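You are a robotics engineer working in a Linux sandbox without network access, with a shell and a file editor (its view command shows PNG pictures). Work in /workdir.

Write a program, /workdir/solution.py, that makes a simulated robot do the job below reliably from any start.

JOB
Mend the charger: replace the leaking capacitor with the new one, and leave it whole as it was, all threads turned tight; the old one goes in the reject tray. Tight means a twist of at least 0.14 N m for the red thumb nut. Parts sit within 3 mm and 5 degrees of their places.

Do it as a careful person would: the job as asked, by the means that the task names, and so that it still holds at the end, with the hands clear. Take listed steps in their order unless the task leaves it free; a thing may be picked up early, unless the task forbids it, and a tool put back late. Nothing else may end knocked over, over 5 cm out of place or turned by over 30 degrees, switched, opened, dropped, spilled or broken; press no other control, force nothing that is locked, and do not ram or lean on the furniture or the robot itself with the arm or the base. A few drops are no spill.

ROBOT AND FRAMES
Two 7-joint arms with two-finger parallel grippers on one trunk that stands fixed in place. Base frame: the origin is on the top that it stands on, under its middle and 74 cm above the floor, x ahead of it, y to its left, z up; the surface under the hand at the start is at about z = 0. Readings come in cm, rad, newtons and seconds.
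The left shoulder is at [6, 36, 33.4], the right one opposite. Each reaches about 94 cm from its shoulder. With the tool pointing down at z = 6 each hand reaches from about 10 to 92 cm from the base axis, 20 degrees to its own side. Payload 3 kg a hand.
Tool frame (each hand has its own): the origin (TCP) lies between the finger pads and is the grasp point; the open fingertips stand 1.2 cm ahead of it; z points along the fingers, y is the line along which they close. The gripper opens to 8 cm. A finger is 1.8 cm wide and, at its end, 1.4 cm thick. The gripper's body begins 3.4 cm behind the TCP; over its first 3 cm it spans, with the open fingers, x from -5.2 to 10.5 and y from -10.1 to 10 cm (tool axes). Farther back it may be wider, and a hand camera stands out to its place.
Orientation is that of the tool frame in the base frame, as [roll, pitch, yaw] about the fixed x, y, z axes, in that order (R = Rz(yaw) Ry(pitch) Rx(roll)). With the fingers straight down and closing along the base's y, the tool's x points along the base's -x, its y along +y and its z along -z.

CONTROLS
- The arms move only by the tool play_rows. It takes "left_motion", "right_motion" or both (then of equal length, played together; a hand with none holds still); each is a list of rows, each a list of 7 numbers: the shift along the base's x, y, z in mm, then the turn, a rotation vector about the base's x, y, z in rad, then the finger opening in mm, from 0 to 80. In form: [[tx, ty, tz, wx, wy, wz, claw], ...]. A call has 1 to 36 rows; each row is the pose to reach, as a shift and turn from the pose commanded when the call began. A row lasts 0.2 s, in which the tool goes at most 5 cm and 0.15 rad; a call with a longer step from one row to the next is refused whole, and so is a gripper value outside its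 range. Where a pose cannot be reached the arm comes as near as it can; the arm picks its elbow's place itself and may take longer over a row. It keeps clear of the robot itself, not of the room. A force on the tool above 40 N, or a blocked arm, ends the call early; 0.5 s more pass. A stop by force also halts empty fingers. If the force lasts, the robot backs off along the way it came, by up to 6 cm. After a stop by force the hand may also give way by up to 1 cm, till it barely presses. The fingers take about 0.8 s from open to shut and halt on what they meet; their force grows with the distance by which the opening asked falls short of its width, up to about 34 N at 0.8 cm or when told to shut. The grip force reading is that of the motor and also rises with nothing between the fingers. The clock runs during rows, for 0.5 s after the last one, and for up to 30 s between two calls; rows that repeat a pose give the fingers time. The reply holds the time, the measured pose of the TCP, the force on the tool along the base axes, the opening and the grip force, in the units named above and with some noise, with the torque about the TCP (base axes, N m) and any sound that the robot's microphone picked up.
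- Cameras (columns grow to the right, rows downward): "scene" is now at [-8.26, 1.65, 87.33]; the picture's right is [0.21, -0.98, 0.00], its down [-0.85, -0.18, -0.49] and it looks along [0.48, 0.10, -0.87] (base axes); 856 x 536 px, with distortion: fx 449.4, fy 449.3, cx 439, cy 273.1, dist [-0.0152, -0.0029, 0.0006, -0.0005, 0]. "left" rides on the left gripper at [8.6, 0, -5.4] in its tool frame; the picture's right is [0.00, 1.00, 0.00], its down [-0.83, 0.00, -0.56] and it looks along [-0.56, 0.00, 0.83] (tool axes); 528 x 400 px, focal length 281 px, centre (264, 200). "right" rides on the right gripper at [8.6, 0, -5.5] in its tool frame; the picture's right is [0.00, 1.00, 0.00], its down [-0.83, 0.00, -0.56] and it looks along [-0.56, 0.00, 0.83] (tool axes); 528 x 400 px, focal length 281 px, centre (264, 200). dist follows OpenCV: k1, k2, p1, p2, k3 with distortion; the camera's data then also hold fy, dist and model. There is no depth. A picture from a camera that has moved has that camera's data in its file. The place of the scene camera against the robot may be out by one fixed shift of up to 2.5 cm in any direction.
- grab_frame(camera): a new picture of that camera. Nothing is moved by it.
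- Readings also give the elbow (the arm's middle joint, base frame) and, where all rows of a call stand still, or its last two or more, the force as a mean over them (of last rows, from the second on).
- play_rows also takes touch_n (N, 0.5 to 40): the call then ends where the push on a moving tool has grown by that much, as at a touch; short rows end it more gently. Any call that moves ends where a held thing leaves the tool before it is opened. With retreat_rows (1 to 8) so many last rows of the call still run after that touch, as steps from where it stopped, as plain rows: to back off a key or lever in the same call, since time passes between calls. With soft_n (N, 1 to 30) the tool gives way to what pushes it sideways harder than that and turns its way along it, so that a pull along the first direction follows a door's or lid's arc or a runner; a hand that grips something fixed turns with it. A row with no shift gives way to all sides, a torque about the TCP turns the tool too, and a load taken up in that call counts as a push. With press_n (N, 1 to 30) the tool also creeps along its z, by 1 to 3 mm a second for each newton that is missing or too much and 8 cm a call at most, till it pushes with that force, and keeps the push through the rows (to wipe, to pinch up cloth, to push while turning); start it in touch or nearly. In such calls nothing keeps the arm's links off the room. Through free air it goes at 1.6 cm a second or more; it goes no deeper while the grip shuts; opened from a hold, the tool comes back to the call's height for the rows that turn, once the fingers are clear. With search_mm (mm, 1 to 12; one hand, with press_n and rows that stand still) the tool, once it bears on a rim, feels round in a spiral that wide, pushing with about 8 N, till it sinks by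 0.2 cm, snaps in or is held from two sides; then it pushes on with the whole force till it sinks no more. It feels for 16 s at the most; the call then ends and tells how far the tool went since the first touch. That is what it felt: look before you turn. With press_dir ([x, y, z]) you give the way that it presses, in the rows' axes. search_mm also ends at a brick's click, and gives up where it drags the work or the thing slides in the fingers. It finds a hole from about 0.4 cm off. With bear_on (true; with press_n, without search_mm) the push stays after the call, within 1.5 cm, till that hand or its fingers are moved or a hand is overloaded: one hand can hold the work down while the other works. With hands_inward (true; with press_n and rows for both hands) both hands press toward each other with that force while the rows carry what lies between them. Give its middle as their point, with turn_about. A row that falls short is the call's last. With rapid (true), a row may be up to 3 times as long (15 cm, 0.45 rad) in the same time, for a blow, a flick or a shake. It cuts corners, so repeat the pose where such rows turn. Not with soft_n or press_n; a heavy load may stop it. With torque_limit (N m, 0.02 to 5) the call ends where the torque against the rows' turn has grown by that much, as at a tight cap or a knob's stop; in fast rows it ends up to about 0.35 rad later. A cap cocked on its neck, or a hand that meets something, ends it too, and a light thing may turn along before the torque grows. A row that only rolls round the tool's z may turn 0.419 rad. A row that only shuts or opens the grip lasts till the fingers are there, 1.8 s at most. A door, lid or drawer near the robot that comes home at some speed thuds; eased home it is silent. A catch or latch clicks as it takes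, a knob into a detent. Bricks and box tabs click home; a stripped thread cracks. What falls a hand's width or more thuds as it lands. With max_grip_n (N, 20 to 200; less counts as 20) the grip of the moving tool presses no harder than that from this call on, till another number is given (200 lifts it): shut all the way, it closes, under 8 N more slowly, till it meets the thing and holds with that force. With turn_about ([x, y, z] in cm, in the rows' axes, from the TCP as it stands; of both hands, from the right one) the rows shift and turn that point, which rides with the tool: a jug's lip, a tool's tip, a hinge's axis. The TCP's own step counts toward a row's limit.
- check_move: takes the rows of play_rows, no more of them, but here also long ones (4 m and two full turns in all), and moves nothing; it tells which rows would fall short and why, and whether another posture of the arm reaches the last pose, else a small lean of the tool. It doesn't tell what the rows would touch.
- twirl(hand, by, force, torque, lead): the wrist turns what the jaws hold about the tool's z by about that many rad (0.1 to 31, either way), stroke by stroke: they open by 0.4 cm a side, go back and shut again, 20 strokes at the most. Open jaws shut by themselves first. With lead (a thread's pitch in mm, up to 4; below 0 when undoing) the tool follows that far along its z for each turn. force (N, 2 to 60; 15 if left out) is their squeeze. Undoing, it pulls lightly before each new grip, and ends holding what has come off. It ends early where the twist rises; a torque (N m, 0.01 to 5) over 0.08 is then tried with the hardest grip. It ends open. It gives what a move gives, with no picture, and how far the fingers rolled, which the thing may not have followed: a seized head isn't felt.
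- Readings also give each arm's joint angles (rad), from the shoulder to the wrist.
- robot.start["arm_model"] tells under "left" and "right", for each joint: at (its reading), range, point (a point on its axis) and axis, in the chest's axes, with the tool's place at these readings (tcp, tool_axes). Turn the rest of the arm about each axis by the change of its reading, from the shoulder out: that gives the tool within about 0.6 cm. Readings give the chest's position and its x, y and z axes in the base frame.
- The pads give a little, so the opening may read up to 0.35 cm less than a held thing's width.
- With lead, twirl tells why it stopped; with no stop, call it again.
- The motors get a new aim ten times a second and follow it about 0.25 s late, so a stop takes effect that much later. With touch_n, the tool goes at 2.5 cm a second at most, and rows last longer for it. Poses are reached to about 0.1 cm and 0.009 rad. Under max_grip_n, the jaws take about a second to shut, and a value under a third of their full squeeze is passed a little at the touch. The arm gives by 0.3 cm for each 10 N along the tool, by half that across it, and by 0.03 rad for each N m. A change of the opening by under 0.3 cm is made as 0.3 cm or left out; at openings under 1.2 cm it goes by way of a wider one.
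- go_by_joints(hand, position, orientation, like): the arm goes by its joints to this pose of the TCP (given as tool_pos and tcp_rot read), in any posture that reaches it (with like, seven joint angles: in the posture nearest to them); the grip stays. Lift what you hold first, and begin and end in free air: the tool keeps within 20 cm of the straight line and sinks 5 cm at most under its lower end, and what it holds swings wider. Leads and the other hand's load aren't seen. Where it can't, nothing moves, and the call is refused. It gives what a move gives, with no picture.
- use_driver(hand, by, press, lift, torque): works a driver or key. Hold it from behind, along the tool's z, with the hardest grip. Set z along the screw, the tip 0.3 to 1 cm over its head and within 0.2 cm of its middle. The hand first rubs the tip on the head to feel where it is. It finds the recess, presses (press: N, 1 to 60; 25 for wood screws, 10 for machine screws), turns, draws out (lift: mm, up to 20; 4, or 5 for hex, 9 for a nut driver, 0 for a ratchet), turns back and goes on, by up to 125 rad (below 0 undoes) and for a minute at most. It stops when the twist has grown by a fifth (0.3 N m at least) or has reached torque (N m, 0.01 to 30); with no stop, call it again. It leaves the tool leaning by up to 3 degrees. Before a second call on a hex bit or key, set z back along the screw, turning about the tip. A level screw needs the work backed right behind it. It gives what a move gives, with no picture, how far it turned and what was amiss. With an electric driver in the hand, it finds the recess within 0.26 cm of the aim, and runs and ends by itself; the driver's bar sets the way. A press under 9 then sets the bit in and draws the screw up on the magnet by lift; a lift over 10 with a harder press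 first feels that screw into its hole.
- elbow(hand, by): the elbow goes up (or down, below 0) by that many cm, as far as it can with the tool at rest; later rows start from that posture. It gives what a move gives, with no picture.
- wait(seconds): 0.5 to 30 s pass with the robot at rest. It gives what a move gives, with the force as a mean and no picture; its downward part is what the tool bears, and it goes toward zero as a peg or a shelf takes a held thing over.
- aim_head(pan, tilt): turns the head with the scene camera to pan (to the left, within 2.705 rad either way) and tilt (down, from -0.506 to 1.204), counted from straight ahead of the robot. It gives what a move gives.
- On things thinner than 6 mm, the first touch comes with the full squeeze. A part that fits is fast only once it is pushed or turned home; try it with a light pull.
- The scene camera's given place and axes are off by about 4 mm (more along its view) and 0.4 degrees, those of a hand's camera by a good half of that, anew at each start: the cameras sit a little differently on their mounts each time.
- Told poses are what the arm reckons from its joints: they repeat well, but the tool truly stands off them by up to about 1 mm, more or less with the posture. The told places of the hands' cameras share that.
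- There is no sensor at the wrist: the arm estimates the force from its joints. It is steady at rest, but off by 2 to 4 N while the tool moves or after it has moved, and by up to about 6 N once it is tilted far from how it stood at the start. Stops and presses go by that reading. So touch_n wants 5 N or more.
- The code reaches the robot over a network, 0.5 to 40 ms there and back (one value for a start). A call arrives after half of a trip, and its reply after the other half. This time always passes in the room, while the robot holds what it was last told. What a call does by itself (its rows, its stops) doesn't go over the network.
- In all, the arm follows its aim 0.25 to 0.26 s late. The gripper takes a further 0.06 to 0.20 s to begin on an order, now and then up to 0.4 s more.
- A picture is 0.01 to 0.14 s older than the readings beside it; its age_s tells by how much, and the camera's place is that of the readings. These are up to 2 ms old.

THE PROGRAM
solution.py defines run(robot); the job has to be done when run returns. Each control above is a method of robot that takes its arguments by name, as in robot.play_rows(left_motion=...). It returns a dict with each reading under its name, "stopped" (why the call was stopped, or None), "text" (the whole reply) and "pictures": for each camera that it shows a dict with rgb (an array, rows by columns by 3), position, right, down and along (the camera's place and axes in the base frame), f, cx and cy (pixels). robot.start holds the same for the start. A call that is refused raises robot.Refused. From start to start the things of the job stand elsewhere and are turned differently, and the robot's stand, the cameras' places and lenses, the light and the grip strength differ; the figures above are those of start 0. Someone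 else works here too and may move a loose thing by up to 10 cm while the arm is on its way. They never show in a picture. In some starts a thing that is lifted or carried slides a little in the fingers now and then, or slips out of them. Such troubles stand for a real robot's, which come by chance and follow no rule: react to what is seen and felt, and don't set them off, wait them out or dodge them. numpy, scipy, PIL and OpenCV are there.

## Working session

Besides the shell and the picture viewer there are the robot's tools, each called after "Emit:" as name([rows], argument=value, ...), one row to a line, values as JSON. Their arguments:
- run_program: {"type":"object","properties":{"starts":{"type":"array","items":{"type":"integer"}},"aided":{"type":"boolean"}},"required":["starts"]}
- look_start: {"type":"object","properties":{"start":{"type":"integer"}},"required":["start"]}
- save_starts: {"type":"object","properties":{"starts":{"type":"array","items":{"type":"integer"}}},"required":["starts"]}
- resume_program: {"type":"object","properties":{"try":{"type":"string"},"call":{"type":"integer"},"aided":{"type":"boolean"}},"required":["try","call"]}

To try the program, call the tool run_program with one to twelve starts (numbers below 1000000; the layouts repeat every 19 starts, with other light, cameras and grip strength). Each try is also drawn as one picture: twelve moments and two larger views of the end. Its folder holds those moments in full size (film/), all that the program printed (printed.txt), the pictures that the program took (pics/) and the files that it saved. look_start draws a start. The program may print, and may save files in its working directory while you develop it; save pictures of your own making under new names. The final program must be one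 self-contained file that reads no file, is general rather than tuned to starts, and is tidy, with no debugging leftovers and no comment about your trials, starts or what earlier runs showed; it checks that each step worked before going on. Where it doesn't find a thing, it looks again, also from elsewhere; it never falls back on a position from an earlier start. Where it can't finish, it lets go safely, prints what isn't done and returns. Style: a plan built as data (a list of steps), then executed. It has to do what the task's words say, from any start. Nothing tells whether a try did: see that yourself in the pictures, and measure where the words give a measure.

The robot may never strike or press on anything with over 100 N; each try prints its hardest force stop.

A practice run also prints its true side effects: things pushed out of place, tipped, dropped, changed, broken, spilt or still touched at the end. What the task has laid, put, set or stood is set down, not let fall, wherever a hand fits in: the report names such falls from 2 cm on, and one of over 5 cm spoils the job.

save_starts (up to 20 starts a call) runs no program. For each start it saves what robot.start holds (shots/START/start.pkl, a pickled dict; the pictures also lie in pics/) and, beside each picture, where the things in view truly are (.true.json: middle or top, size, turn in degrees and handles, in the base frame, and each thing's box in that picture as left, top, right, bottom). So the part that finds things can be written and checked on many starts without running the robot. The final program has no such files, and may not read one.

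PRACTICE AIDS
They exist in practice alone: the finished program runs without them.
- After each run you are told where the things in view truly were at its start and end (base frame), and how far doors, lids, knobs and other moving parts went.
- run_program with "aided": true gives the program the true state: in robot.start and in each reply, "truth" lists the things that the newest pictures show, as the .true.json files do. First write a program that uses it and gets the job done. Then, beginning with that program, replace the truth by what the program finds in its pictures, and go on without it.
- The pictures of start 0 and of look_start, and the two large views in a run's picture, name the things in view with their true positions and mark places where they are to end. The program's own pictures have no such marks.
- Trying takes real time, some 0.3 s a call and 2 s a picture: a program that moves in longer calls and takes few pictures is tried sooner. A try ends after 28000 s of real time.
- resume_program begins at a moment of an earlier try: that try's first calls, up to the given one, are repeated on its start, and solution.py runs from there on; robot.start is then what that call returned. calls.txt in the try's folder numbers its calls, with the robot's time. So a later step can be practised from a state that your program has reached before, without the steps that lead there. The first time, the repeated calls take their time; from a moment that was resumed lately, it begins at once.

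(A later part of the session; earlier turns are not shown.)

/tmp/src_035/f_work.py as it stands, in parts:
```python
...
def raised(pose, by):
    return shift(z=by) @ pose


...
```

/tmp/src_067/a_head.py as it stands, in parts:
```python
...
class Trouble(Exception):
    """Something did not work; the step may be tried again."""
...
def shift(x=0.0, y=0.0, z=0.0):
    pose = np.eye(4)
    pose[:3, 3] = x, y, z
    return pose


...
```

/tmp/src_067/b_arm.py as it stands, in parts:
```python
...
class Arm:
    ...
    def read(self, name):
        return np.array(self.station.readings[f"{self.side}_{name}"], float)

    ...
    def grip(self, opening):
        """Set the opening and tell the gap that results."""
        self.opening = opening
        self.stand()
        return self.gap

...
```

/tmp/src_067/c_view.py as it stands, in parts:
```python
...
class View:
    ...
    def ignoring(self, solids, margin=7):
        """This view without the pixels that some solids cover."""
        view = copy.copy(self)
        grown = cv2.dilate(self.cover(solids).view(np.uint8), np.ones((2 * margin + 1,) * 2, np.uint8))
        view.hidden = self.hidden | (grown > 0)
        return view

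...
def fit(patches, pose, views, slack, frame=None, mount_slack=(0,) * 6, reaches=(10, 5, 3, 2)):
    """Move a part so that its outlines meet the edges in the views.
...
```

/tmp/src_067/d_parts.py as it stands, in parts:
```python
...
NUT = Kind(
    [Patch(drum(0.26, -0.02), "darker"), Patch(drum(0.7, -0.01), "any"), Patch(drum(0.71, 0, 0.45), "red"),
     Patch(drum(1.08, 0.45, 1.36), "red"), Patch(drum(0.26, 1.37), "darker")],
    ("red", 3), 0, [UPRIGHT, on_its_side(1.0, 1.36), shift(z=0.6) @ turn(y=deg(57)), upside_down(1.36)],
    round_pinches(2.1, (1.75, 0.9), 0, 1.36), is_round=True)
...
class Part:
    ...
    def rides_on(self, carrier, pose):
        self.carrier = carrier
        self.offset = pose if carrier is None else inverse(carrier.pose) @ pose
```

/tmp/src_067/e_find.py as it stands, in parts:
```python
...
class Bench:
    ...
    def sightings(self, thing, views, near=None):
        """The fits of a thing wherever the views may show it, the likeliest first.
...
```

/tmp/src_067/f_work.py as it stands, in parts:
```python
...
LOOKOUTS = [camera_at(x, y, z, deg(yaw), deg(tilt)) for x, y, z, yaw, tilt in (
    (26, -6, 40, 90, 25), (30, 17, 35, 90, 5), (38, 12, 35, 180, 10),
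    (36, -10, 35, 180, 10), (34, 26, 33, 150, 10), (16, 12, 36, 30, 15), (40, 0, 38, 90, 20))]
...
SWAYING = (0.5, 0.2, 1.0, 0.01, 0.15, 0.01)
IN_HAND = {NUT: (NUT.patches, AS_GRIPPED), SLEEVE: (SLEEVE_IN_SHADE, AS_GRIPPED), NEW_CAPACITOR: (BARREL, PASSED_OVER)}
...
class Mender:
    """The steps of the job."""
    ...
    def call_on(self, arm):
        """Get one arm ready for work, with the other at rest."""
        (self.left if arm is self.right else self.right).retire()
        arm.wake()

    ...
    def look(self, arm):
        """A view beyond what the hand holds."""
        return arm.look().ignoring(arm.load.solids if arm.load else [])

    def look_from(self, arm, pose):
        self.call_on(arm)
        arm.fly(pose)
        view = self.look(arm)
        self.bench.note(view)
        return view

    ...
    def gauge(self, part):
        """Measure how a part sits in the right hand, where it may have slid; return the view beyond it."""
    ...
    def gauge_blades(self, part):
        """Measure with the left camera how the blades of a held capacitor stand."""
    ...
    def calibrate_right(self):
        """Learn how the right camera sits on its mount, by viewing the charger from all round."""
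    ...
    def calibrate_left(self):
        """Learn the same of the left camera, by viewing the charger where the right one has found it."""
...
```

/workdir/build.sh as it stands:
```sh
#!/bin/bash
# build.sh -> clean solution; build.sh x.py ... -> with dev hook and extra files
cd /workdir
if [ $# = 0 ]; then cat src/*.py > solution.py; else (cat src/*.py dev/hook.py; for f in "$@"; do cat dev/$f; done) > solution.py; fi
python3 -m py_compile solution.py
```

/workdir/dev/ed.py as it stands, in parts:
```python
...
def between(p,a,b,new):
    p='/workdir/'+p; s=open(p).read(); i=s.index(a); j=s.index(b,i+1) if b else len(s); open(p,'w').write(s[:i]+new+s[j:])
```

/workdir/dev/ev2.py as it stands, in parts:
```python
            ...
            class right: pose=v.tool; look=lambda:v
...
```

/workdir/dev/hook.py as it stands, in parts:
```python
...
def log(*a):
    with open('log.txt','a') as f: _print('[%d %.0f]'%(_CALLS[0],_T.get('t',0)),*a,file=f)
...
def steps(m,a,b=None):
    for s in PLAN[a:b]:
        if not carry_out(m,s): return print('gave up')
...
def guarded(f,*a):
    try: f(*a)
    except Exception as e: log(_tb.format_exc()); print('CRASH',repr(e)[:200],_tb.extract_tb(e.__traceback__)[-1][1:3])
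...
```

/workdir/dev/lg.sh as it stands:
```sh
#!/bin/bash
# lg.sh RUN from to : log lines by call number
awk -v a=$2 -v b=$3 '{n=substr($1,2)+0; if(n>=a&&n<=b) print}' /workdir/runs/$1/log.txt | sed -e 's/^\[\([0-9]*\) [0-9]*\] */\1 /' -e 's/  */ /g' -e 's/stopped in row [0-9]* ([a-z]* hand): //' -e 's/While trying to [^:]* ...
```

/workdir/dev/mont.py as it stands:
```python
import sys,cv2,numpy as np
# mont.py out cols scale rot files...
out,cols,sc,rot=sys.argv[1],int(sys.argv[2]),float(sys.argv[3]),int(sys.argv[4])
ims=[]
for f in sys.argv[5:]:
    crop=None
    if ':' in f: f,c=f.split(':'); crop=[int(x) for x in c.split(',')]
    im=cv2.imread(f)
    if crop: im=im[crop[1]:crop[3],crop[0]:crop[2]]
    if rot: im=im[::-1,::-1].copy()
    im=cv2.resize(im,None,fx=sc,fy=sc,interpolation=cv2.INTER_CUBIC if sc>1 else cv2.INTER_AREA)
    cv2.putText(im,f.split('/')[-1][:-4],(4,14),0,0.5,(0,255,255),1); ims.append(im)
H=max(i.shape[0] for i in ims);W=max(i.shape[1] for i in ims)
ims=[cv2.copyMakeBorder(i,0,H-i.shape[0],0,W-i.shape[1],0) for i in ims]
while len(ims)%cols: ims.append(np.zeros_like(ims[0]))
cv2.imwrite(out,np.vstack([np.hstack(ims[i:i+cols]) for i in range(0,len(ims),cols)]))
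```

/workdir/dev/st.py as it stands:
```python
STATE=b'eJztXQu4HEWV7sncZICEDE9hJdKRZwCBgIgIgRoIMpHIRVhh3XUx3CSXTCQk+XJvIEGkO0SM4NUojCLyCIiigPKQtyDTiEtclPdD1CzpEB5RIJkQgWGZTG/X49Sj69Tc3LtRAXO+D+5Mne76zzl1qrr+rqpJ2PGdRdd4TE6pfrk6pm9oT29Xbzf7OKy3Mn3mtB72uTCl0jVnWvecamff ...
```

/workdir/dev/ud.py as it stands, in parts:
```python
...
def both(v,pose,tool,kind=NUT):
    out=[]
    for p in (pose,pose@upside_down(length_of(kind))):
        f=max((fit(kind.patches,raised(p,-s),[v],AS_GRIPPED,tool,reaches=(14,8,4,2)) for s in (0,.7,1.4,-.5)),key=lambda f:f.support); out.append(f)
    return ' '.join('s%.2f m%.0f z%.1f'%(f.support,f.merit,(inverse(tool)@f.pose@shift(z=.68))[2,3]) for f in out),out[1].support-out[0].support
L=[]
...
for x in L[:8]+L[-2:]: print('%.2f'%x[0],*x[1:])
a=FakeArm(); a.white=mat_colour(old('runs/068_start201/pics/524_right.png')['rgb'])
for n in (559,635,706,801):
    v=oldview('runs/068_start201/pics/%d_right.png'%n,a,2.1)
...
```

View /tmp/m.png

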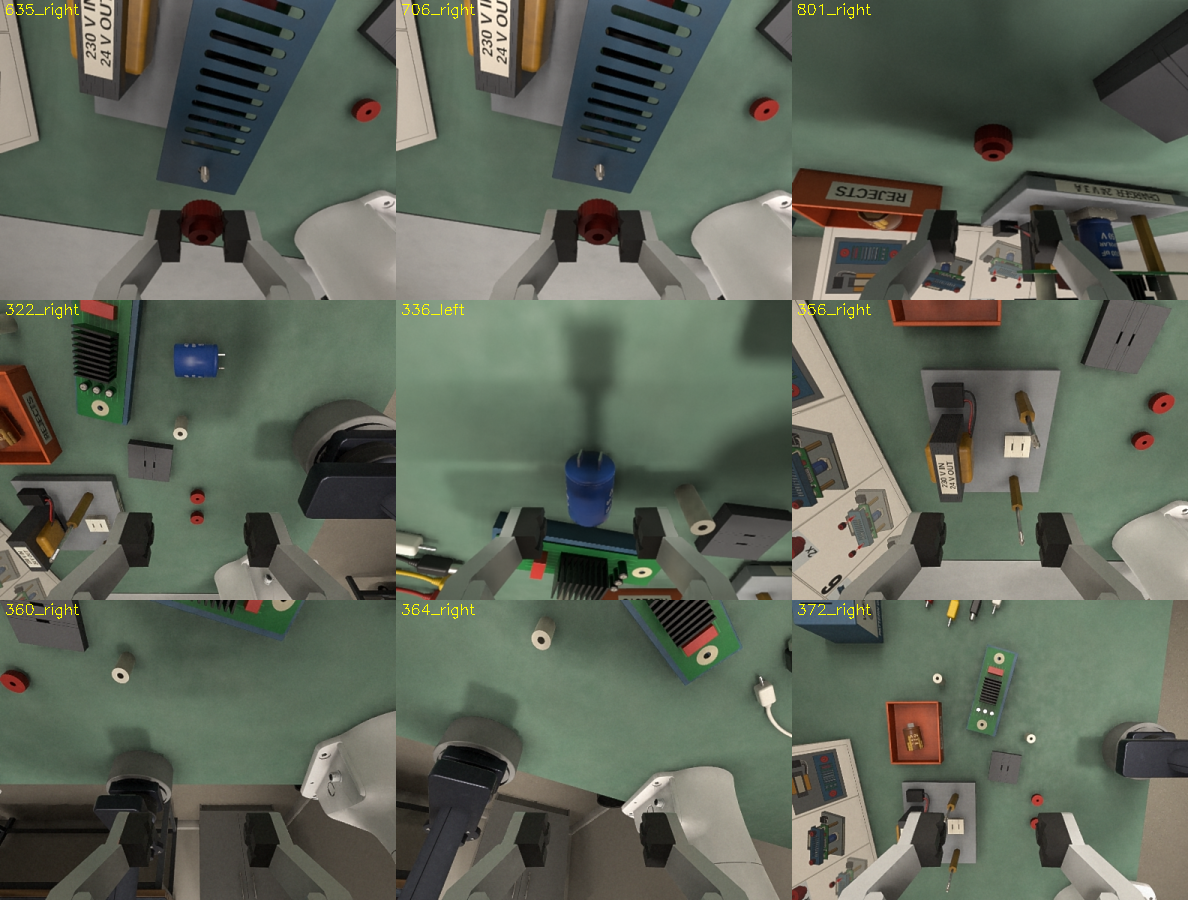

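```bash
cd /workdir; sed -i 's/out\[1\].support-out\[0\].support/out[1].merit-out[0].merit/; s/(559,635,706,801)/(559,635,706)/; s/L\[:8\]/L[:5]/' dev/ud.py; python3 dev/ud.py; cat > /tmp/e3.py <<'E'
exec(open('/workdir/dev/ed.py').read())
between('src/f_work.py','    def gauge(self, part):','    def gauge_blades(self','''    def gauge(self, part):
        """Measure how a part sits in the right hand, where it may have slid; return the view beyond it."""
        view, (patches, usual) = self.right.look(), IN_HAND.get(part.kind, (part.kind.patches, SWAYING))

        def best_fit(pose, slack):
            return max((fit(patches, raised(pose, -slid), [view], slack, self.right.pose, reaches=(14, 8, 4, 2))
                        for slid in (0, 0.7, 1.4, -0.5)), key=lambda found: found.support)

        plain, swayed = best_fit(part.pose, usual), best_fit(part.pose, SWAYING)
        if part.kind is NUT:
            inverted = best_fit(part.pose @ NUT.rests[-1], usual)
            if inverted.merit > plain.merit and inverted.support > 0.4:
                part.rides_on(self.right, inverted.pose)
                raise Trouble(f"the {part.name} is upside down")
        found = swayed if swayed.support > plain.support + 0.2 else plain
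        if found.support < 0.4:
            raise Trouble(f"the {part.name} was not seen in the fingers")
        part.rides_on(self.right, found.pose)
        return view.ignoring(part.solids)

''')
E
python3 /tmp/e3.py; cat > dev/nut.py <<'E'
def _n(robot):
    m=_T['m']=Mender(robot); b=m.bench; P=b.parts
    for n in ('old capacitor','first nut','second nut'): P[n].carrier=P[n].offset=None
    P['new capacitor'].carrier,P['new capacitor'].offset=b.charger,P['new capacitor'].seat
    m.right.grip(8.0)
    views=[m.look_from(m.right,l) for l in LOOKOUTS[:4]]
    for t in (b.charger,b.tray):
        t.offset=next(f.pose for v in views for f in b.sightings(t,[v]) if f.support>.5)
    m.calibrate_right(); m.calibrate_left(); m.call_on(m.right)
    v=m.look_from(m.right,LOOKOUTS[0]); T=[t for t in _T['truth'] if t['name']=='red thumb nut' and 'centre' in t]; log(T)
    T.sort(key=lambda t:t['tilt'])
    for n,t in zip(('first nut','second nut'),T): P[n].offset=shift(*t['centre'][:2],0)
    steps(m,17)
def run(robot):
    robot.start['arm_model']=min(_pk.loads(__import__('zlib').decompress(_b64.b64decode(STATE))),key=lambda S:S['t'])['arm_model']; guarded(_n,robot)
E
./build.sh st.py nut.py
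```

```text
62
-7.00 s0.69 m39 z1.1 s0.52 m32 z0.7 064_start125/v082.pkl
-8.75 s0.74 m44 z1.1 s0.55 m36 z0.7 064_start121/v068.pkl
-10.25 s0.70 m40 z1.1 s0.50 m30 z0.8 059_start116/v067.pkl
-10.50 s0.60 m30 z1.0 s0.42 m20 z0.5 067_start149/v077.pkl
-10.75 s0.63 m34 z1.1 s0.45 m24 z0.8 067_start149/v081.pkl
-43.00 s0.88 m56 z1.0 s0.36 m13 z0.7 059_start119/v063.pkl
-47.00 s0.80 m48 z1.4 s0.26 m1 z1.0 067_start137/v071.pkl
559 ('s0.51 m20 z1.2 s0.51 m30 z0.7', np.float64(9.25))
635 ('s0.46 m18 z1.2 s0.45 m22 z0.9', np.float64(4.7499999999999964))
706 ('s0.42 m14 z1.3 s0.50 m29 z1.0', np.float64(14.749999999999998))
```

Emit:
resume_program(try="runs/068_start201", call=511, aided=true)

```text
start 201: the program ran to its end; ended at 1555 s after 272 calls; force stops 0; side effects: none; picture: runs/069_start201/film.png
truly, at the start (base frame, cm): regulator board middle [32.8, 15.0, 7.9], turned -90.0 degrees; slotted guard middle [32.8, 15.0, 9.5], turned -90.0 degrees; new capacitor middle [11.5, 0.7, 1.5], turned 174.0 degrees; red thumb nut middle [32.8, 20.8, 10.9], turned -90.0 degrees; red thumb nut middle [32.8, 9.2, 10.9], turned -90.0 degrees; leaking capacitor middle [32.8, 15.0, 4.2], turned -90.0 degrees; reject tray top [38.2, -5.0, 0.4], turned 86.0 degrees; charger leaflet middle [58.7, 7.9, 13.3], turned -91.0 degrees; charger middle [36.0, 15.0, 5.6], turned -90.0 degrees; reject tray middle [38.2, -5.0, 1.4], turned -94.0 degrees; red plug middle [36.3, -26.2, 0.7], turned -20.0 degrees; yellow plug middle [32.6, -23.4, 0.7], turned -20.0 degrees; black plug middle [28.7, -24.2, 0.7], turned -20.0 degrees; white plug middle [25.0, -25.4, 0.7], turned -20.0 degrees; wiring chart middle [64.9, -48.0, 13.3], turned -90.0 degrees
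truly, at the end (base frame, cm): regulator board middle [32.7, 15.2, 7.9], turned -91.0 degrees; spacer sleeve middle [32.7, 21.0, 8.5], turned -97.0 degrees; slotted guard middle [32.7, 15.2, 9.4], turned -91.0 degrees; new capacitor middle [32.6, 15.1, 4.2], turned -90.0 degrees; red thumb nut middle [32.7, 20.9, 10.9], turned 106.0 degrees; red thumb nut middle [32.6, 9.3, 10.9], turned 142.0 degrees; leaking capacitor middle [37.6, -4.0, 1.9], turned 96.0 degrees; reject tray top [38.2, -4.6, 0.4], turned 86.0 degrees; wiring chart middle [64.9, -48.0, 13.3], turned -90.0 degrees; red plug middle [36.3, -26.2, 0.7], turned -20.0 degrees; white plug middle [25.0, -25.4, 0.7], turned -20.0 degrees; black plug middle [28.7, -24.2, 0.7], turned -20.0 degrees; yellow plug middle [32.6, -23.4, 0.7], turned -20.0 degrees
109 While trying to turn the second thumb nut tight: the second nut is upside down.
```

```bash
cd /workdir; dev/lg.sh 069_start201 60 290 210 | grep -v "elbow\|confirm charger\|find charger"
```

```text
68 [{'name': 'red thumb nut', 'centre': [34.0, -11.4, 1.2], 'size': [2.2, 2.2, 1.4], 'yaw': -1.0, 'tilt': 140, 'foot_top_z': [-0.2, 2.6]}, {'name': 'red thumb nut', 'centre': [17.0, 17.0, 0.7], 'size': [2.2, 2.
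68 STEP 17 turn the second thumb nut tight j [ 0.7 -0.2 0.4 -0.4]
76 find second nut [ 34.05 -11.18 0.68] yaw0.2 err[ 0.05 0.22 -0.52] true -1.0/140
77 choose_grasp right move it w2.1 [ 34.1 -11.7 1.8] yaw90 lean25 awk1.1
81 confirm second nut d[0.02 0.04 0. ] dyaw-1.1 s0.64
84 take hold[-1.14 0. 1.37] rot[ 19.6 -19.6 -88.5] gap2.09
86 choose_place [25. 1.5 1.7] yaw90 lean25 tilt0 rest0
90 play_rows z2.84 F [-1.0, -0.6, -1.0] gap 2.09 TOUCH 
93 set_down second nut s0.45 [25.07 1.82 0.68] yaw87.4 err[ 0.07 0.02 -0.02] true -5.0/180
97 find second nut [25.12 1.88 0.68] yaw88.7 err[ 0.12 0.08 -0.02] true -5.0/180
98 choose_grasp right fit it w2.1 [25.1 1.9 1.8] yaw89 lean-0 awk0.0
102 confirm second nut d[-0.02 -0.27 0. ] dyaw2.5 s0.75
105 take hold[ 0.04 -0. 1.75] rot[0. 0.2 0.1] gap2.05
109 *** the second nut is upside down.
111 choose_place [24.7 -2.2 1.8] yaw-30 lean45 tilt135 rest90
115 play_rows z2.17 F [-1.9, 2.4, 1.4] gap 2.05 TOUCH 
122 find second nut [23.82 -1.43 1. ] yaw146.5 tilt90.0 err[ 0.22 -0.03 0.3 ] true -129.0/180
122 set_down second nut s0.46 [23.82 -1.43 1. ] yaw146.5 tilt90.0 err[ 0.22 -0.03 0.3 ] true -129.0/180
130 find second nut [23.85 -1.43 1. ] yaw144.8 tilt90.0 err[ 0.25 -0.03 0.3 ] true -129.0/180
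131 choose_grasp right move it w2.1 [23.8 -1.4 1.7] yaw145 lean45 awk0.0
135 confirm second nut d[0.01 0.1 0. ] dyaw-0.3 s0.36
138 take hold[ 0.23 -0. 1.1 ] rot[ 0. 45.1 0. ] gap2.09
140 choose_place [26. 2.4 1.3] yaw90 lean-25 tilt20 rest0
145 play_rows z1.53 F [-1.2, -0.7, 0.7] gap 1.94 TOUCH 
148 set_down second nut s0.10 [25.95 1.66 0.68] yaw90.0 err[ 0.05 0.16 -0.02] true -159.0/0
152 find second nut [25.96 1.61 0.67] yaw90.1 err[ 0.06 0.11 -0.03] true -159.0/0
153 choose_grasp right fit it w2.1 [26. 1.6 1.7] yaw90 lean-0 awk0.0
157 confirm second nut d[-0.01 0. 0. ] dyaw-1.2 s0.84
160 take hold[-0.01 -0. 1.75] rot[ 0. -0.2 -0.1] gap1.98
164 gauge hold[-0.02 -0.05 1.78] rot[ 0. -0.3 -0. ] s0.44 [33. 21.02 13.94] yaw104.2 tilt0.5 err[ 0. 0.22 -0.06] true -143.0/0
167 play_rows z12.45 F [-4.1, -1.0, 1.6] gap 1.98 TOUCH 
167 slide_home second nut left 0.44 F[-4.1 -1. 1.6]
171 twirl z12.02 F [0.5, 0.8, -0.7] gap 3.2 fingers rolled: 18.675 | strokes: 7 T[-0.21, 0.07, 0.19]
173 twirl z11.72 F [-1.3, 0.7, -1.4] gap 3.2 fingers rolled: 18.675 | strokes: 7 T[-0.05, 0.02, 0.11]
175 twirl z11.98 F [0.4, 1.7, -0.1] gap 3.17 fingers rolled: 3.037 | strokes: 4 | stopped: the twist at the wrist rose to the torque asked for T[-0.19, 0.15, 0.11]
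204 wring 0.41 0.34/2.09 0.25/2.09 0.05/2.09 0.22/2.05 0.03/2.02 0.12/1.98 0.36/1.98 0.46/1.98 0.15/1.98 0.27/1.98 0.47/1.98 0.52/2.02 0.26/2.05 0.35/2.09 0.20/2.09 0.30/2.09 idle 0.00
205 STEP 18 turn the first thumb nut tight j [ 0.9 0.5 0.3 -0.6]
213 find first nut [17.12 17.17 0.68] yaw0.1 err[ 0.12 0.17 -0.02] true 130.0/0
214 choose_grasp right fit it w2.1 [17.1 17.2 1.8] yaw0 lean-0 awk0.0
218 confirm first nut d[-0.04 -0.08 0. ] dyaw0.5 s0.82
221 take hold[ 0.01 -0. 1.68] rot[0. 0.1 0.4] gap2.09
225 gauge hold[ 0. -0.05 1.63] rot[-0. 0.2 -0. ] s0.41 [32.68 9.48 14.02] yaw89.3 tilt0.4 err[0.08 0.08 0.02] true -161.0/1
228 play_rows z12.60 F [-0.1, 1.3, -0.1] gap 1.98 TOUCH 
228 slide_home first nut left 0.74 F[-0.1 1.3 -0.1]
233 twirl z12.29 F [-1.2, 0.9, 0.2] gap 3.2 fingers rolled: 18.5 | strokes: 7 T[-0.07, -0.04, -0.02]
235 twirl z12.14 F [-1.2, 1.6, -1.2] gap 3.42 fingers rolled: 18.5 | strokes: 7 T[-0.23, -0.01, 0.03]
237 twirl z12.01 F [-0.2, 0.5, 0.1] gap 3.31 fingers rolled: 1.117 | strokes: 3 | stopped: the twist at the wrist rose to the torque asked for T[-0.1, 0.04, 0.11]
266 wring 0.44 0.14/2.09 0.26/2.09 0.03/2.05 0.05/2.02 0.02/1.98 0.33/1.98 0.32/1.98 0.24/1.98 0.43/1.98 0.51/1.98 0.38/2.02 0.47/2.05 0.24/2.09 0.39/2.09 0.23/2.09 0.12/2.09 idle 0.01
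267 STEP 19 take the hands away j [ 1. 0.2 0. -0.5]
```

```bash
cd /workdir; ./build.sh; awk 'length>120{print FILENAME": "FNR": "length}' src/*.py; python3 dev/unused.py; grep -c "dev hook" solution.py; md5sum solution.py; cp solution.py /tmp/clean_070.py; cp -r src /tmp/src_070
```

```text
local note clear
local note clear
0
1c1d3c9fe8ed00340b7498a20dedf845  solution.py
```

Emit:
run_program(starts=[212,213,214,215,216,217,218,219,220,221,222,223])

```text
start 212: the program ran to its end; ended at 1328 s after 572 calls; force stops 0; side effects: none; picture: runs/070_start212/film.png
truly, at the start (base frame, cm): regulator board middle [22.8, 15.0, 7.9], turned -90.0 degrees; slotted guard middle [22.8, 15.0, 9.5], turned -90.0 degrees; new capacitor middle [12.1, 14.3, 1.5], turned -30.0 degrees; red thumb nut middle [22.8, 20.8, 10.9], turned -90.0 degrees; red thumb nut middle [22.8, 9.2, 10.9], turned -90.0 degrees; reject tray top [32.5, -3.2, 0.4], turned 93.0 degrees; charger leaflet middle [52.4, 20.7, 13.3], turned -88.0 degrees; reject tray middle [32.5, -3.2, 1.4], turned -87.0 degrees; charger middle [26.0, 15.0, 5.6], turned -90.0 degrees
truly, at the end (base frame, cm): regulator board middle [22.6, 15.0, 7.9], turned -91.0 degrees; slotted guard middle [22.6, 15.0, 9.4], turned -90.0 degrees; new capacitor middle [22.7, 15.0, 4.2], turned 89.0 degrees; red thumb nut middle [22.6, 20.8, 10.9], turned 56.0 degrees; red thumb nut middle [22.6, 9.2, 10.9], turned 92.0 degrees; leaking capacitor middle [33.3, -2.3, 1.9], turned 12.0 degrees; reject tray top [32.6, -3.2, 0.4], turned 93.0 degrees; wiring chart middle [54.9, -48.0, 13.3], turned -90.0 degrees; red plug middle [26.3, -26.2, 0.7], turned -20.0 degrees
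The charger is mended.

start 213: the program ran to its end; ended at 1675 s after 807 calls; force stops 0; side effects: none; picture: runs/070_start213/film.png
truly, at the start (base frame, cm): regulator board middle [22.8, 20.0, 7.9], turned -90.0 degrees; slotted guard middle [22.8, 20.0, 9.5], turned -90.0 degrees; new capacitor middle [15.2, -2.1, 1.5], turned 16.0 degrees; red thumb nut middle [22.8, 25.8, 10.9], turned -90.0 degrees; red thumb nut middle [22.8, 14.2, 10.9], turned -90.0 degrees; leaking capacitor middle [22.8, 20.0, 4.2], turned -90.0 degrees; reject tray top [29.2, -1.9, 0.4], turned 74.0 degrees; charger leaflet middle [49.5, 22.4, 13.3], turned -81.0 degrees; reject tray middle [29.2, -1.9, 1.4], turned -106.0 degrees; charger middle [26.0, 20.0, 5.6], turned -90.0 degrees; red plug middle [26.3, -21.2, 0.7], turned -20.0 degrees; yellow plug middle [22.6, -18.4, 0.7], turned -20.0 degrees
truly, at the end (base frame, cm): regulator board middle [22.6, 20.1, 7.9], turned -90.0 degrees; spacer sleeve middle [22.7, 25.8, 8.5], turned 171.0 degrees; spacer sleeve middle [22.6, 14.2, 8.5], turned -88.0 degrees; slotted guard middle [22.6, 20.1, 9.4], turned -90.0 degrees; red thumb nut middle [22.7, 25.8, 10.9], turned -153.0 degrees; red thumb nut middle [22.7, 14.2, 10.9], turned 102.0 degrees; leaking capacitor middle [28.5, -3.2, 1.9], turned 97.0 degrees; reject tray top [29.2, -1.9, 0.4], turned 74.0 degrees; wiring chart middle [54.9, -43.0, 13.3], turned -90.0 degrees
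While trying to plug in the new capacitor: the new capacitor is not where it was.
While trying to put the second sleeve back: the second sleeve slipped out of the fingers.
While trying to put the second sleeve back: the fingers met something on their way to the second sleeve.
While trying to put the second sleeve back: the fingers met something on their way to the second sleeve.
While trying to put the second sleeve back: the fingers met something on their way to the second sleeve.
While trying to put the second sleeve back: the fingers met something on their way to the second sleeve.
The charger is mended.

start 214: the program ran to its end; ended at 1313 s after 555 calls; force stops 0; side effects: none; picture: runs/070_start214/film.png
truly, at the start (base frame, cm): regulator board middle [22.8, 15.0, 7.9], turned -90.0 degrees; slotted guard middle [22.8, 15.0, 9.5], turned -90.0 degrees; new capacitor middle [12.5, -9.7, 1.5], turned 101.0 degrees; red thumb nut middle [22.8, 20.8, 10.9], turned -90.0 degrees; red thumb nut middle [22.8, 9.2, 10.9], turned -90.0 degrees; leaking capacitor middle [22.8, 15.0, 4.2], turned -90.0 degrees; reject tray top [29.3, -5.5, 0.4], turned 84.0 degrees; charger leaflet middle [49.1, 6.4, 13.3], turned -81.0 degrees
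truly, at the end (base frame, cm): regulator board middle [22.6, 15.0, 7.9], turned -89.0 degrees; slotted guard middle [22.6, 15.0, 9.4], turned -89.0 degrees; new capacitor middle [22.6, 14.9, 4.2], turned 91.0 degrees; red thumb nut middle [22.6, 20.7, 10.9], turned -148.0 degrees; red thumb nut middle [22.7, 9.1, 10.9], turned 94.0 degrees; leaking capacitor middle [28.1, -6.3, 1.9], turned 3.0 degrees; reject tray top [29.3, -5.5, 0.4], turned 84.0 degrees; wiring chart middle [54.9, -48.0, 13.3], turned -90.0 degrees; red plug middle [26.3, -26.2, 0.7], turned -20.0 degrees
The charger is mended.

start 215: the program ran to its end; ended at 1363 s after 608 calls; force stops 0; side effects: none; picture: runs/070_start215/film.png
truly, at the start (base frame, cm): regulator board middle [27.8, 15.0, 7.9], turned -90.0 degrees; slotted guard middle [27.8, 15.0, 9.5], turned -90.0 degrees; new capacitor middle [26.6, 30.3, 1.5], turned 42.0 degrees; red thumb nut middle [27.8, 20.8, 10.9], turned -90.0 degrees; red thumb nut middle [27.8, 9.2, 10.9], turned -90.0 degrees; leaking capacitor middle [27.8, 15.0, 4.2], turned -90.0 degrees; reject tray top [33.1, -2.4, 0.4], turned 77.0 degrees; charger leaflet middle [51.6, 6.3, 13.3], turned -90.0 degrees; charger middle [31.0, 15.0, 5.6], turned -90.0 degrees; reject tray middle [33.1, -2.4, 1.4], turned -103.0 degrees
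truly, at the end (base frame, cm): regulator board middle [27.7, 15.1, 7.9], turned -89.0 degrees; slotted guard middle [27.7, 15.1, 9.4], turned -90.0 degrees; new capacitor middle [27.7, 14.9, 4.2], turned 90.0 degrees; red thumb nut middle [27.7, 20.8, 10.9], turned -148.0 degrees; red thumb nut middle [27.7, 9.2, 10.9], turned 30.0 degrees; leaking capacitor middle [32.7, -0.1, 1.9], turned -95.0 degrees; reject tray top [33.1, -2.4, 0.4], turned 77.0 degrees; wiring chart middle [59.9, -48.0, 13.3], turned -90.0 degrees; red plug middle [31.3, -26.2, 0.7], turned -20.0 degrees; yellow plug middle [27.6, -23.4, 0.7], turned -20.0 degrees; black plug middle [23.7, -24.2, 0.7], turned -20.0 degrees; white plug middle [20.0, -25.4, 0.7], turned -20.0 degrees
While trying to turn the second thumb nut tight: the second nut is not where it was.
The charger is mended.

start 216: the program ran to its end; ended at 1308 s after 558 calls; force stops 0; side effects: none; picture: runs/070_start216/film.png
truly, at the start (base frame, cm): regulator board middle [32.8, 15.0, 7.9], turned -90.0 degrees; slotted guard middle [32.8, 15.0, 9.5], turned -90.0 degrees; new capacitor middle [18.4, 9.8, 1.5], turned 77.0 degrees; red thumb nut middle [32.8, 20.8, 10.9], turned -90.0 degrees; red thumb nut middle [32.8, 9.2, 10.9], turned -90.0 degrees; leaking capacitor middle [32.8, 15.0, 4.2], turned -90.0 degrees; reject tray top [40.2, -3.4, 0.4], turned 89.0 degrees; charger leaflet middle [59.1, 11.1, 13.3], turned -85.0 degrees; reject tray middle [40.2, -3.4, 1.4], turned -91.0 degrees; charger middle [36.0, 15.0, 5.6], turned -90.0 degrees; red plug middle [36.3, -26.2, 0.7], turned -20.0 degrees; yellow plug middle [32.6, -23.4, 0.7], turned -20.0 degrees; capacitor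 holder middle [30.5, 0.4, 0.6], turned -102.0 degrees; black plug middle [28.7, -24.2, 0.7], turned -20.0 degrees; wiring chart middle [64.9, -48.0, 13.3], turned -90.0 degrees
truly, at the end (base frame, cm): regulator board middle [32.6, 15.0, 7.9], turned -89.0 degrees; slotted guard middle [32.6, 15.0, 9.4], turned -90.0 degrees; new capacitor middle [32.6, 15.0, 4.2], turned 90.0 degrees; red thumb nut middle [32.6, 20.8, 10.9], turned -152.0 degrees; red thumb nut middle [32.7, 9.2, 10.9], turned 29.0 degrees; leaking capacitor middle [39.9, -6.6, 1.9], turned 97.0 degrees; reject tray top [40.2, -3.4, 0.4], turned 89.0 degrees; wiring chart middle [64.9, -48.0, 13.3], turned -90.0 degrees; red plug middle [36.3, -26.2, 0.7], turned -20.0 degrees; white plug middle [25.0, -25.4, 0.7], turned -20.0 degrees; black plug middle [28.7, -24.2, 0.7], turned -20.0 degrees; yellow plug middle [32.6, -23.4, 0.7], turned -20.0 degrees
The charger is mended.

start 217: the program ran to its end; ended at 1338 s after 575 calls; force stops 0; side effects: none; picture: runs/070_start217/film.png
truly, at the start (base frame, cm): regulator board middle [27.8, 20.0, 7.9], turned -90.0 degrees; slotted guard middle [27.8, 20.0, 9.5], turned -90.0 degrees; new capacitor middle [11.7, 13.9, 1.5], turned -145.0 degrees; red thumb nut middle [27.8, 25.8, 10.9], turned -90.0 degrees; red thumb nut middle [27.8, 14.2, 10.9], turned -90.0 degrees; leaking capacitor middle [27.8, 20.0, 4.2], turned -90.0 degrees; reject tray top [32.8, 2.9, 0.4], turned 95.0 degrees; charger leaflet middle [53.2, 13.8, 13.3], turned -98.0 degrees; reject tray middle [32.8, 2.9, 1.4], turned -85.0 degrees; charger middle [31.0, 20.0, 5.6], turned -90.0 degrees
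truly, at the end (base frame, cm): regulator board middle [27.6, 20.1, 7.9], turned -90.0 degrees; slotted guard middle [27.6, 20.1, 9.4], turned -90.0 degrees; new capacitor middle [27.7, 20.1, 4.2], turned 90.0 degrees; red thumb nut middle [27.7, 25.8, 10.9], turned -152.0 degrees; red thumb nut middle [27.7, 14.2, 10.9], turned 78.0 degrees; leaking capacitor middle [31.9, 3.9, 1.9], turned -76.0 degrees; reject tray top [32.8, 2.9, 0.4], turned 95.0 degrees; wiring chart middle [59.9, -43.0, 13.3], turned -90.0 degrees
The charger is mended.

start 218: the program ran to its end; ended at 1344 s after 579 calls; force stops 0; side effects: none; picture: runs/070_start218/film.png
truly, at the start (base frame, cm): regulator board middle [32.8, 25.0, 7.9], turned -90.0 degrees; spacer sleeve middle [32.8, 30.8, 8.5], turned -90.0 degrees; spacer sleeve middle [32.8, 19.2, 8.5], turned -90.0 degrees; slotted guard middle [32.8, 25.0, 9.5], turned -90.0 degrees; new capacitor middle [20.3, 21.4, 1.5], turned 86.0 degrees; red thumb nut middle [32.8, 30.8, 10.9], turned -90.0 degrees; red thumb nut middle [32.8, 19.2, 10.9], turned -90.0 degrees; leaking capacitor middle [32.8, 25.0, 4.2], turned -90.0 degrees; reject tray top [39.5, 6.7, 0.4], turned 72.0 degrees; reject tray middle [39.5, 6.7, 1.4], turned -108.0 degrees; charger leaflet middle [61.2, 26.4, 13.3], turned -93.0 degrees; capacitor holder middle [28.5, 4.9, 0.6], turned -78.0 degrees; red plug middle [36.3, -16.2, 0.7], turned -20.0 degrees; charger middle [36.0, 25.0, 5.6], turned -90.0 degrees; yellow plug middle [32.6, -13.4, 0.7], turned -20.0 degrees; black plug middle [28.7, -14.2, 0.7], turned -20.0 degrees
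truly, at the end (base frame, cm): regulator board middle [32.8, 25.2, 7.9], turned -90.0 degrees; slotted guard middle [32.9, 25.1, 9.4], turned -90.0 degrees; new capacitor middle [32.8, 25.1, 4.2], turned 90.0 degrees; red thumb nut middle [32.8, 30.9, 10.9], turned -149.0 degrees; red thumb nut middle [32.8, 19.3, 10.9], turned 74.0 degrees; leaking capacitor middle [40.8, 7.2, 1.9], turned -9.0 degrees; reject tray top [39.5, 6.7, 0.4], turned 72.0 degrees; wiring chart middle [64.9, -38.0, 13.3], turned -90.0 degrees
The charger is mended.

start 219: the program ran to its end; ended at 1365 s after 592 calls; force stops 0; side effects: none; picture: runs/070_start219/film.png
truly, at the start (base frame, cm): regulator board middle [27.8, 15.0, 7.9], turned -90.0 degrees; slotted guard middle [27.8, 15.0, 9.5], turned -90.0 degrees; new capacitor middle [17.9, 13.3, 1.5], turned 37.0 degrees; red thumb nut middle [27.8, 20.8, 10.9], turned -90.0 degrees; red thumb nut middle [27.8, 9.2, 10.9], turned -90.0 degrees; leaking capacitor middle [27.8, 15.0, 4.2], turned -90.0 degrees; reject tray top [34.0, -5.5, 0.4], turned 86.0 degrees; charger leaflet middle [54.3, 11.9, 13.3], turned -95.0 degrees; charger middle [31.0, 15.0, 5.6], turned -90.0 degrees
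truly, at the end (base frame, cm): regulator board middle [27.8, 15.1, 7.9], turned -90.0 degrees; slotted guard middle [27.8, 15.1, 9.4], turned -90.0 degrees; new capacitor middle [27.7, 15.1, 4.2], turned 90.0 degrees; red thumb nut middle [27.7, 20.8, 10.9], turned -149.0 degrees; red thumb nut middle [27.7, 9.2, 10.9], turned 29.0 degrees; leaking capacitor middle [33.1, -5.0, 1.9], turned -83.0 degrees; reject tray top [34.0, -5.5, 0.4], turned 86.0 degrees; wiring chart middle [59.9, -48.0, 13.3], turned -90.0 degrees; red plug middle [31.3, -26.2, 0.7], turned -20.0 degrees; yellow plug middle [27.6, -23.4, 0.7], turned -20.0 degrees; black plug middle [23.7, -24.2, 0.7], turned -20.0 degrees; white plug middle [20.0, -25.4, 0.7], turned -20.0 degrees
The charger is mended.

start 220: the program ran to its end; ended at 1354 s after 575 calls; force stops 0; side effects: none; picture: runs/070_start220/film.png
truly, at the start (base frame, cm): regulator board middle [32.8, 15.0, 7.9], turned -90.0 degrees; slotted guard middle [32.8, 15.0, 9.5], turned -90.0 degrees; new capacitor middle [11.5, 0.7, 1.5], turned 174.0 degrees; red thumb nut middle [32.8, 20.8, 10.9], turned -90.0 degrees; red thumb nut middle [32.8, 9.2, 10.9], turned -90.0 degrees; leaking capacitor middle [32.8, 15.0, 4.2], turned -90.0 degrees; reject tray top [38.2, -5.0, 0.4], turned 86.0 degrees; charger leaflet middle [58.7, 7.9, 13.3], turned -91.0 degrees; reject tray middle [38.2, -5.0, 1.4], turned -94.0 degrees; charger middle [36.0, 15.0, 5.6], turned -90.0 degrees; red plug middle [36.3, -26.2, 0.7], turned -20.0 degrees; yellow plug middle [32.6, -23.4, 0.7], turned -20.0 degrees
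truly, at the end (base frame, cm): regulator board middle [32.6, 15.0, 7.9], turned -90.0 degrees; slotted guard middle [32.7, 15.0, 9.4], turned -91.0 degrees; new capacitor middle [32.7, 15.0, 4.2], turned 90.0 degrees; red thumb nut middle [32.7, 20.7, 10.9], turned -155.0 degrees; red thumb nut middle [32.7, 9.1, 10.9], turned 27.0 degrees; leaking capacitor middle [37.6, -3.7, 1.9], turned -87.0 degrees; reject tray top [38.2, -5.0, 0.4], turned 86.0 degrees; wiring chart middle [64.9, -48.0, 13.3], turned -90.0 degrees; red plug middle [36.3, -26.2, 0.7], turned -20.0 degrees; white plug middle [25.0, -25.4, 0.7], turned -20.0 degrees; black plug middle [28.7, -24.2, 0.7], turned -20.0 degrees; yellow plug middle [32.6, -23.4, 0.7], turned -20.0 degrees
The charger is mended.

start 221: the program ran to its end; ended at 1319 s after 573 calls; force stops 0; side effects: none; picture: runs/070_start221/film.png
truly, at the start (base frame, cm): regulator board middle [32.8, 20.0, 7.9], turned -90.0 degrees; slotted guard middle [32.8, 20.0, 9.5], turned -90.0 degrees; new capacitor middle [23.8, 24.5, 1.5], turned -41.0 degrees; red thumb nut middle [32.8, 25.8, 10.9], turned -90.0 degrees; red thumb nut middle [32.8, 14.2, 10.9], turned -90.0 degrees; leaking capacitor middle [32.8, 20.0, 4.2], turned -90.0 degrees; reject tray top [43.1, -0.6, 0.4], turned 95.0 degrees; charger leaflet middle [61.9, 18.5, 13.3], turned -86.0 degrees; reject tray middle [43.1, -0.6, 1.4], turned -85.0 degrees; charger middle [36.0, 20.0, 5.6], turned -90.0 degrees; capacitor holder middle [30.6, -0.7, 0.6], turned -75.0 degrees; yellow plug middle [32.6, -18.4, 0.7], turned -20.0 degrees
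truly, at the end (base frame, cm): regulator board middle [32.8, 20.1, 7.9], turned -90.0 degrees; slotted guard middle [32.8, 20.1, 9.4], turned -90.0 degrees; new capacitor middle [32.7, 20.0, 4.2], turned 90.0 degrees; red thumb nut middle [32.7, 25.8, 10.9], turned -155.0 degrees; red thumb nut middle [32.7, 14.2, 10.9], turned 71.0 degrees; leaking capacitor middle [42.3, -0.3, 1.9], turned -78.0 degrees; reject tray top [43.1, -0.6, 0.4], turned 95.0 degrees; wiring chart middle [64.9, -43.0, 13.3], turned -90.0 degrees
The charger is mended.

start 222: the program ran to its end; ended at 1364 s after 597 calls; force stops 0; side effects: none; picture: runs/070_start222/film.png
truly, at the start (base frame, cm): regulator board middle [27.8, 25.0, 7.9], turned -90.0 degrees; slotted guard middle [27.8, 25.0, 9.5], turned -90.0 degrees; new capacitor middle [36.6, 43.4, 1.5], turned -31.0 degrees; red thumb nut middle [27.8, 30.8, 10.9], turned -90.0 degrees; red thumb nut middle [27.8, 19.2, 10.9], turned -90.0 degrees; leaking capacitor middle [27.8, 25.0, 4.2], turned -90.0 degrees; reject tray top [32.1, 5.7, 0.4], turned 87.0 degrees; charger leaflet middle [54.2, 20.5, 13.3], turned -100.0 degrees; reject tray middle [32.1, 5.7, 1.4], turned -93.0 degrees; charger middle [31.0, 25.0, 5.6], turned -90.0 degrees
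truly, at the end (base frame, cm): regulator board middle [27.7, 25.0, 7.9], turned -90.0 degrees; slotted guard middle [27.6, 25.1, 9.4], turned -90.0 degrees; new capacitor middle [27.6, 24.9, 4.2], turned 90.0 degrees; red thumb nut middle [27.6, 30.8, 10.9], turned -153.0 degrees; red thumb nut middle [27.7, 19.2, 10.9], turned 73.0 degrees; leaking capacitor middle [30.6, 5.2, 1.9], turned 97.0 degrees; reject tray top [32.1, 5.7, 0.4], turned 87.0 degrees; wiring chart middle [59.9, -38.0, 13.3], turned -90.0 degrees
The charger is mended.

start 223: the program ran to its end; ended at 1319 s after 554 calls; force stops 0; side effects: none; picture: runs/070_start223/film.png
truly, at the start (base frame, cm): regulator board middle [32.8, 15.0, 7.9], turned -90.0 degrees; slotted guard middle [32.8, 15.0, 9.5], turned -90.0 degrees; new capacitor middle [17.6, -0.6, 1.5], turned 77.0 degrees; red thumb nut middle [32.8, 20.8, 10.9], turned -90.0 degrees; red thumb nut middle [32.8, 9.2, 10.9], turned -90.0 degrees; leaking capacitor middle [32.8, 15.0, 4.2], turned -90.0 degrees; reject tray top [39.7, -8.2, 0.4], turned 112.0 degrees; reject tray middle [39.7, -8.2, 1.4], turned -68.0 degrees; charger leaflet middle [57.8, 15.6, 13.3], turned -89.0 degrees; red plug middle [36.3, -26.2, 0.7], turned -20.0 degrees; yellow plug middle [32.6, -23.4, 0.7], turned -20.0 degrees; capacitor holder middle [28.4, 0.1, 0.6], turned -88.0 degrees; charger middle [36.0, 15.0, 5.6], turned -90.0 degrees; black plug middle [28.7, -24.2, 0.7], turned -20.0 degrees; white plug middle [25.0, -25.4, 0.7], turned -20.0 degrees; wiring chart middle [64.9, -48.0, 13.3], turned -90.0 degrees
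truly, at the end (base frame, cm): regulator board middle [32.7, 15.1, 7.9], turned -90.0 degrees; spacer sleeve middle [32.7, 9.3, 8.5], turned -89.0 degrees; slotted guard middle [32.7, 15.1, 9.4], turned -90.0 degrees; new capacitor middle [32.7, 15.0, 4.2], turned 91.0 degrees; red thumb nut middle [32.7, 20.8, 10.9], turned -165.0 degrees; red thumb nut middle [32.7, 9.2, 10.9], turned 75.0 degrees; leaking capacitor middle [39.0, -8.2, 1.9], turned 121.0 degrees; reject tray top [39.7, -8.2, 0.4], turned 112.0 degrees; wiring chart middle [64.9, -48.0, 13.3], turned -90.0 degrees; red plug middle [36.3, -26.2, 0.7], turned -20.0 degrees; white plug middle [25.0, -25.4, 0.7], turned -20.0 degrees; black plug middle [28.7, -24.2, 0.7], turned -20.0 degrees; yellow plug middle [32.6, -23.4, 0.7], turned -20.0 degrees
The charger is mended.
```

```bash
cd /workdir; ls runs/070_start213/pics | grep png | awk -F_ '$1>=380{printf "%s ", $0}' | sed 's/_right.png//g'
```

```text
384_left.png 394_left.png 404 415 419 424 431 445 449 454 466 470 474 478 483 488 492 498 503 507 520_left.png 534 538 551_left.png 565 569 582_left.png 597_left.png 610 623_left.png 651 662 666 671 679 689 693 698 707 717 721 726 733 784 788 793 802 
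```

View /workdir/runs/070_start213/film.png

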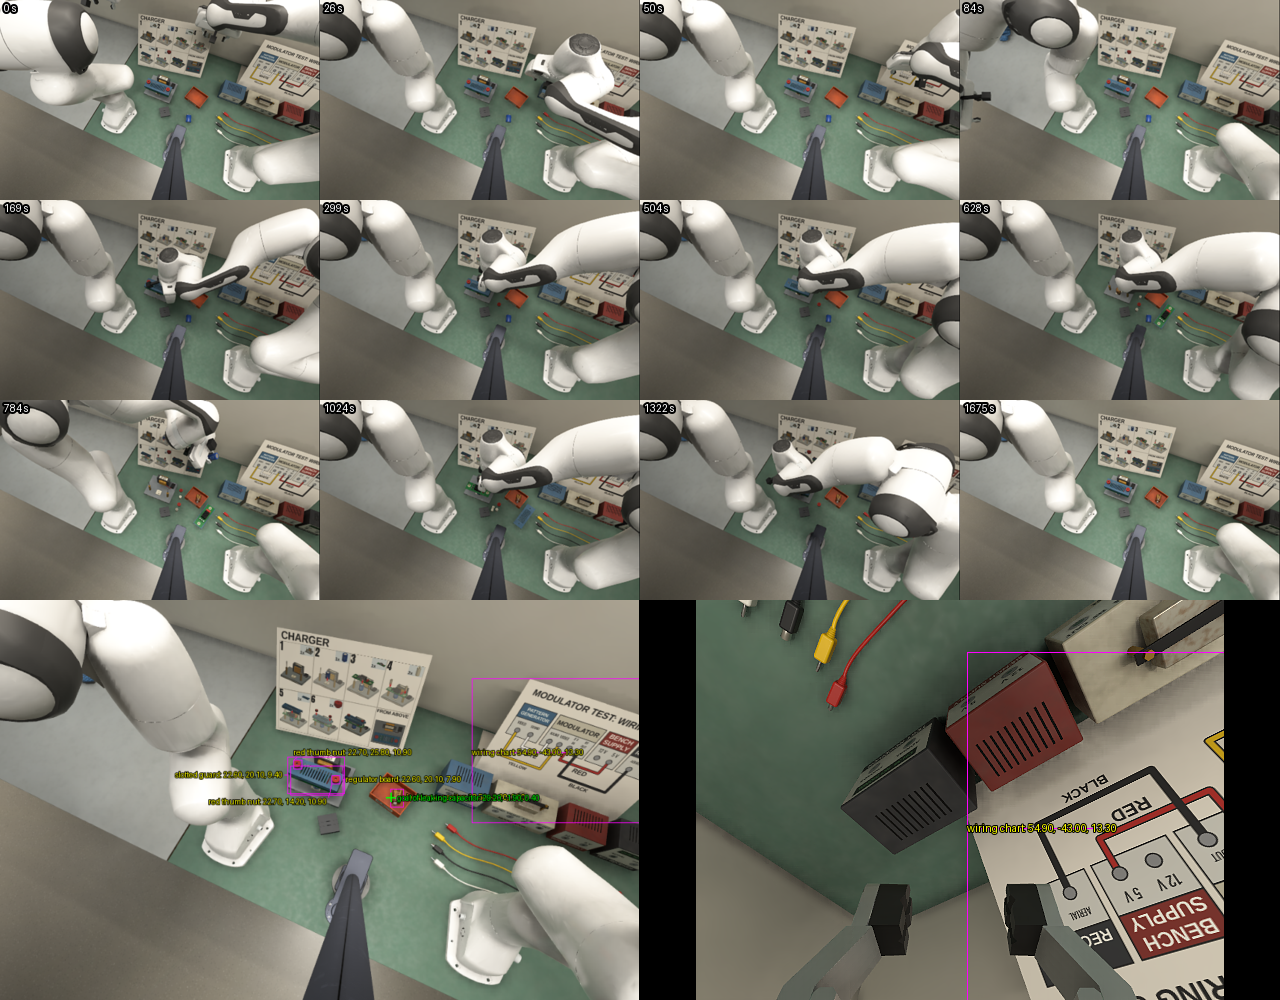

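```bash
cd /workdir; P=runs/070_start213/pics; python3 dev/mont.py /tmp/m.png 3 0.75 0 $P/415_right.png $P/445_right.png $P/474_right.png $P/483_right.png $P/498_right.png $P/520_left.png $P/551_left.png $P/582_left.png $P/597_left.png
```

```text
(no output)
```

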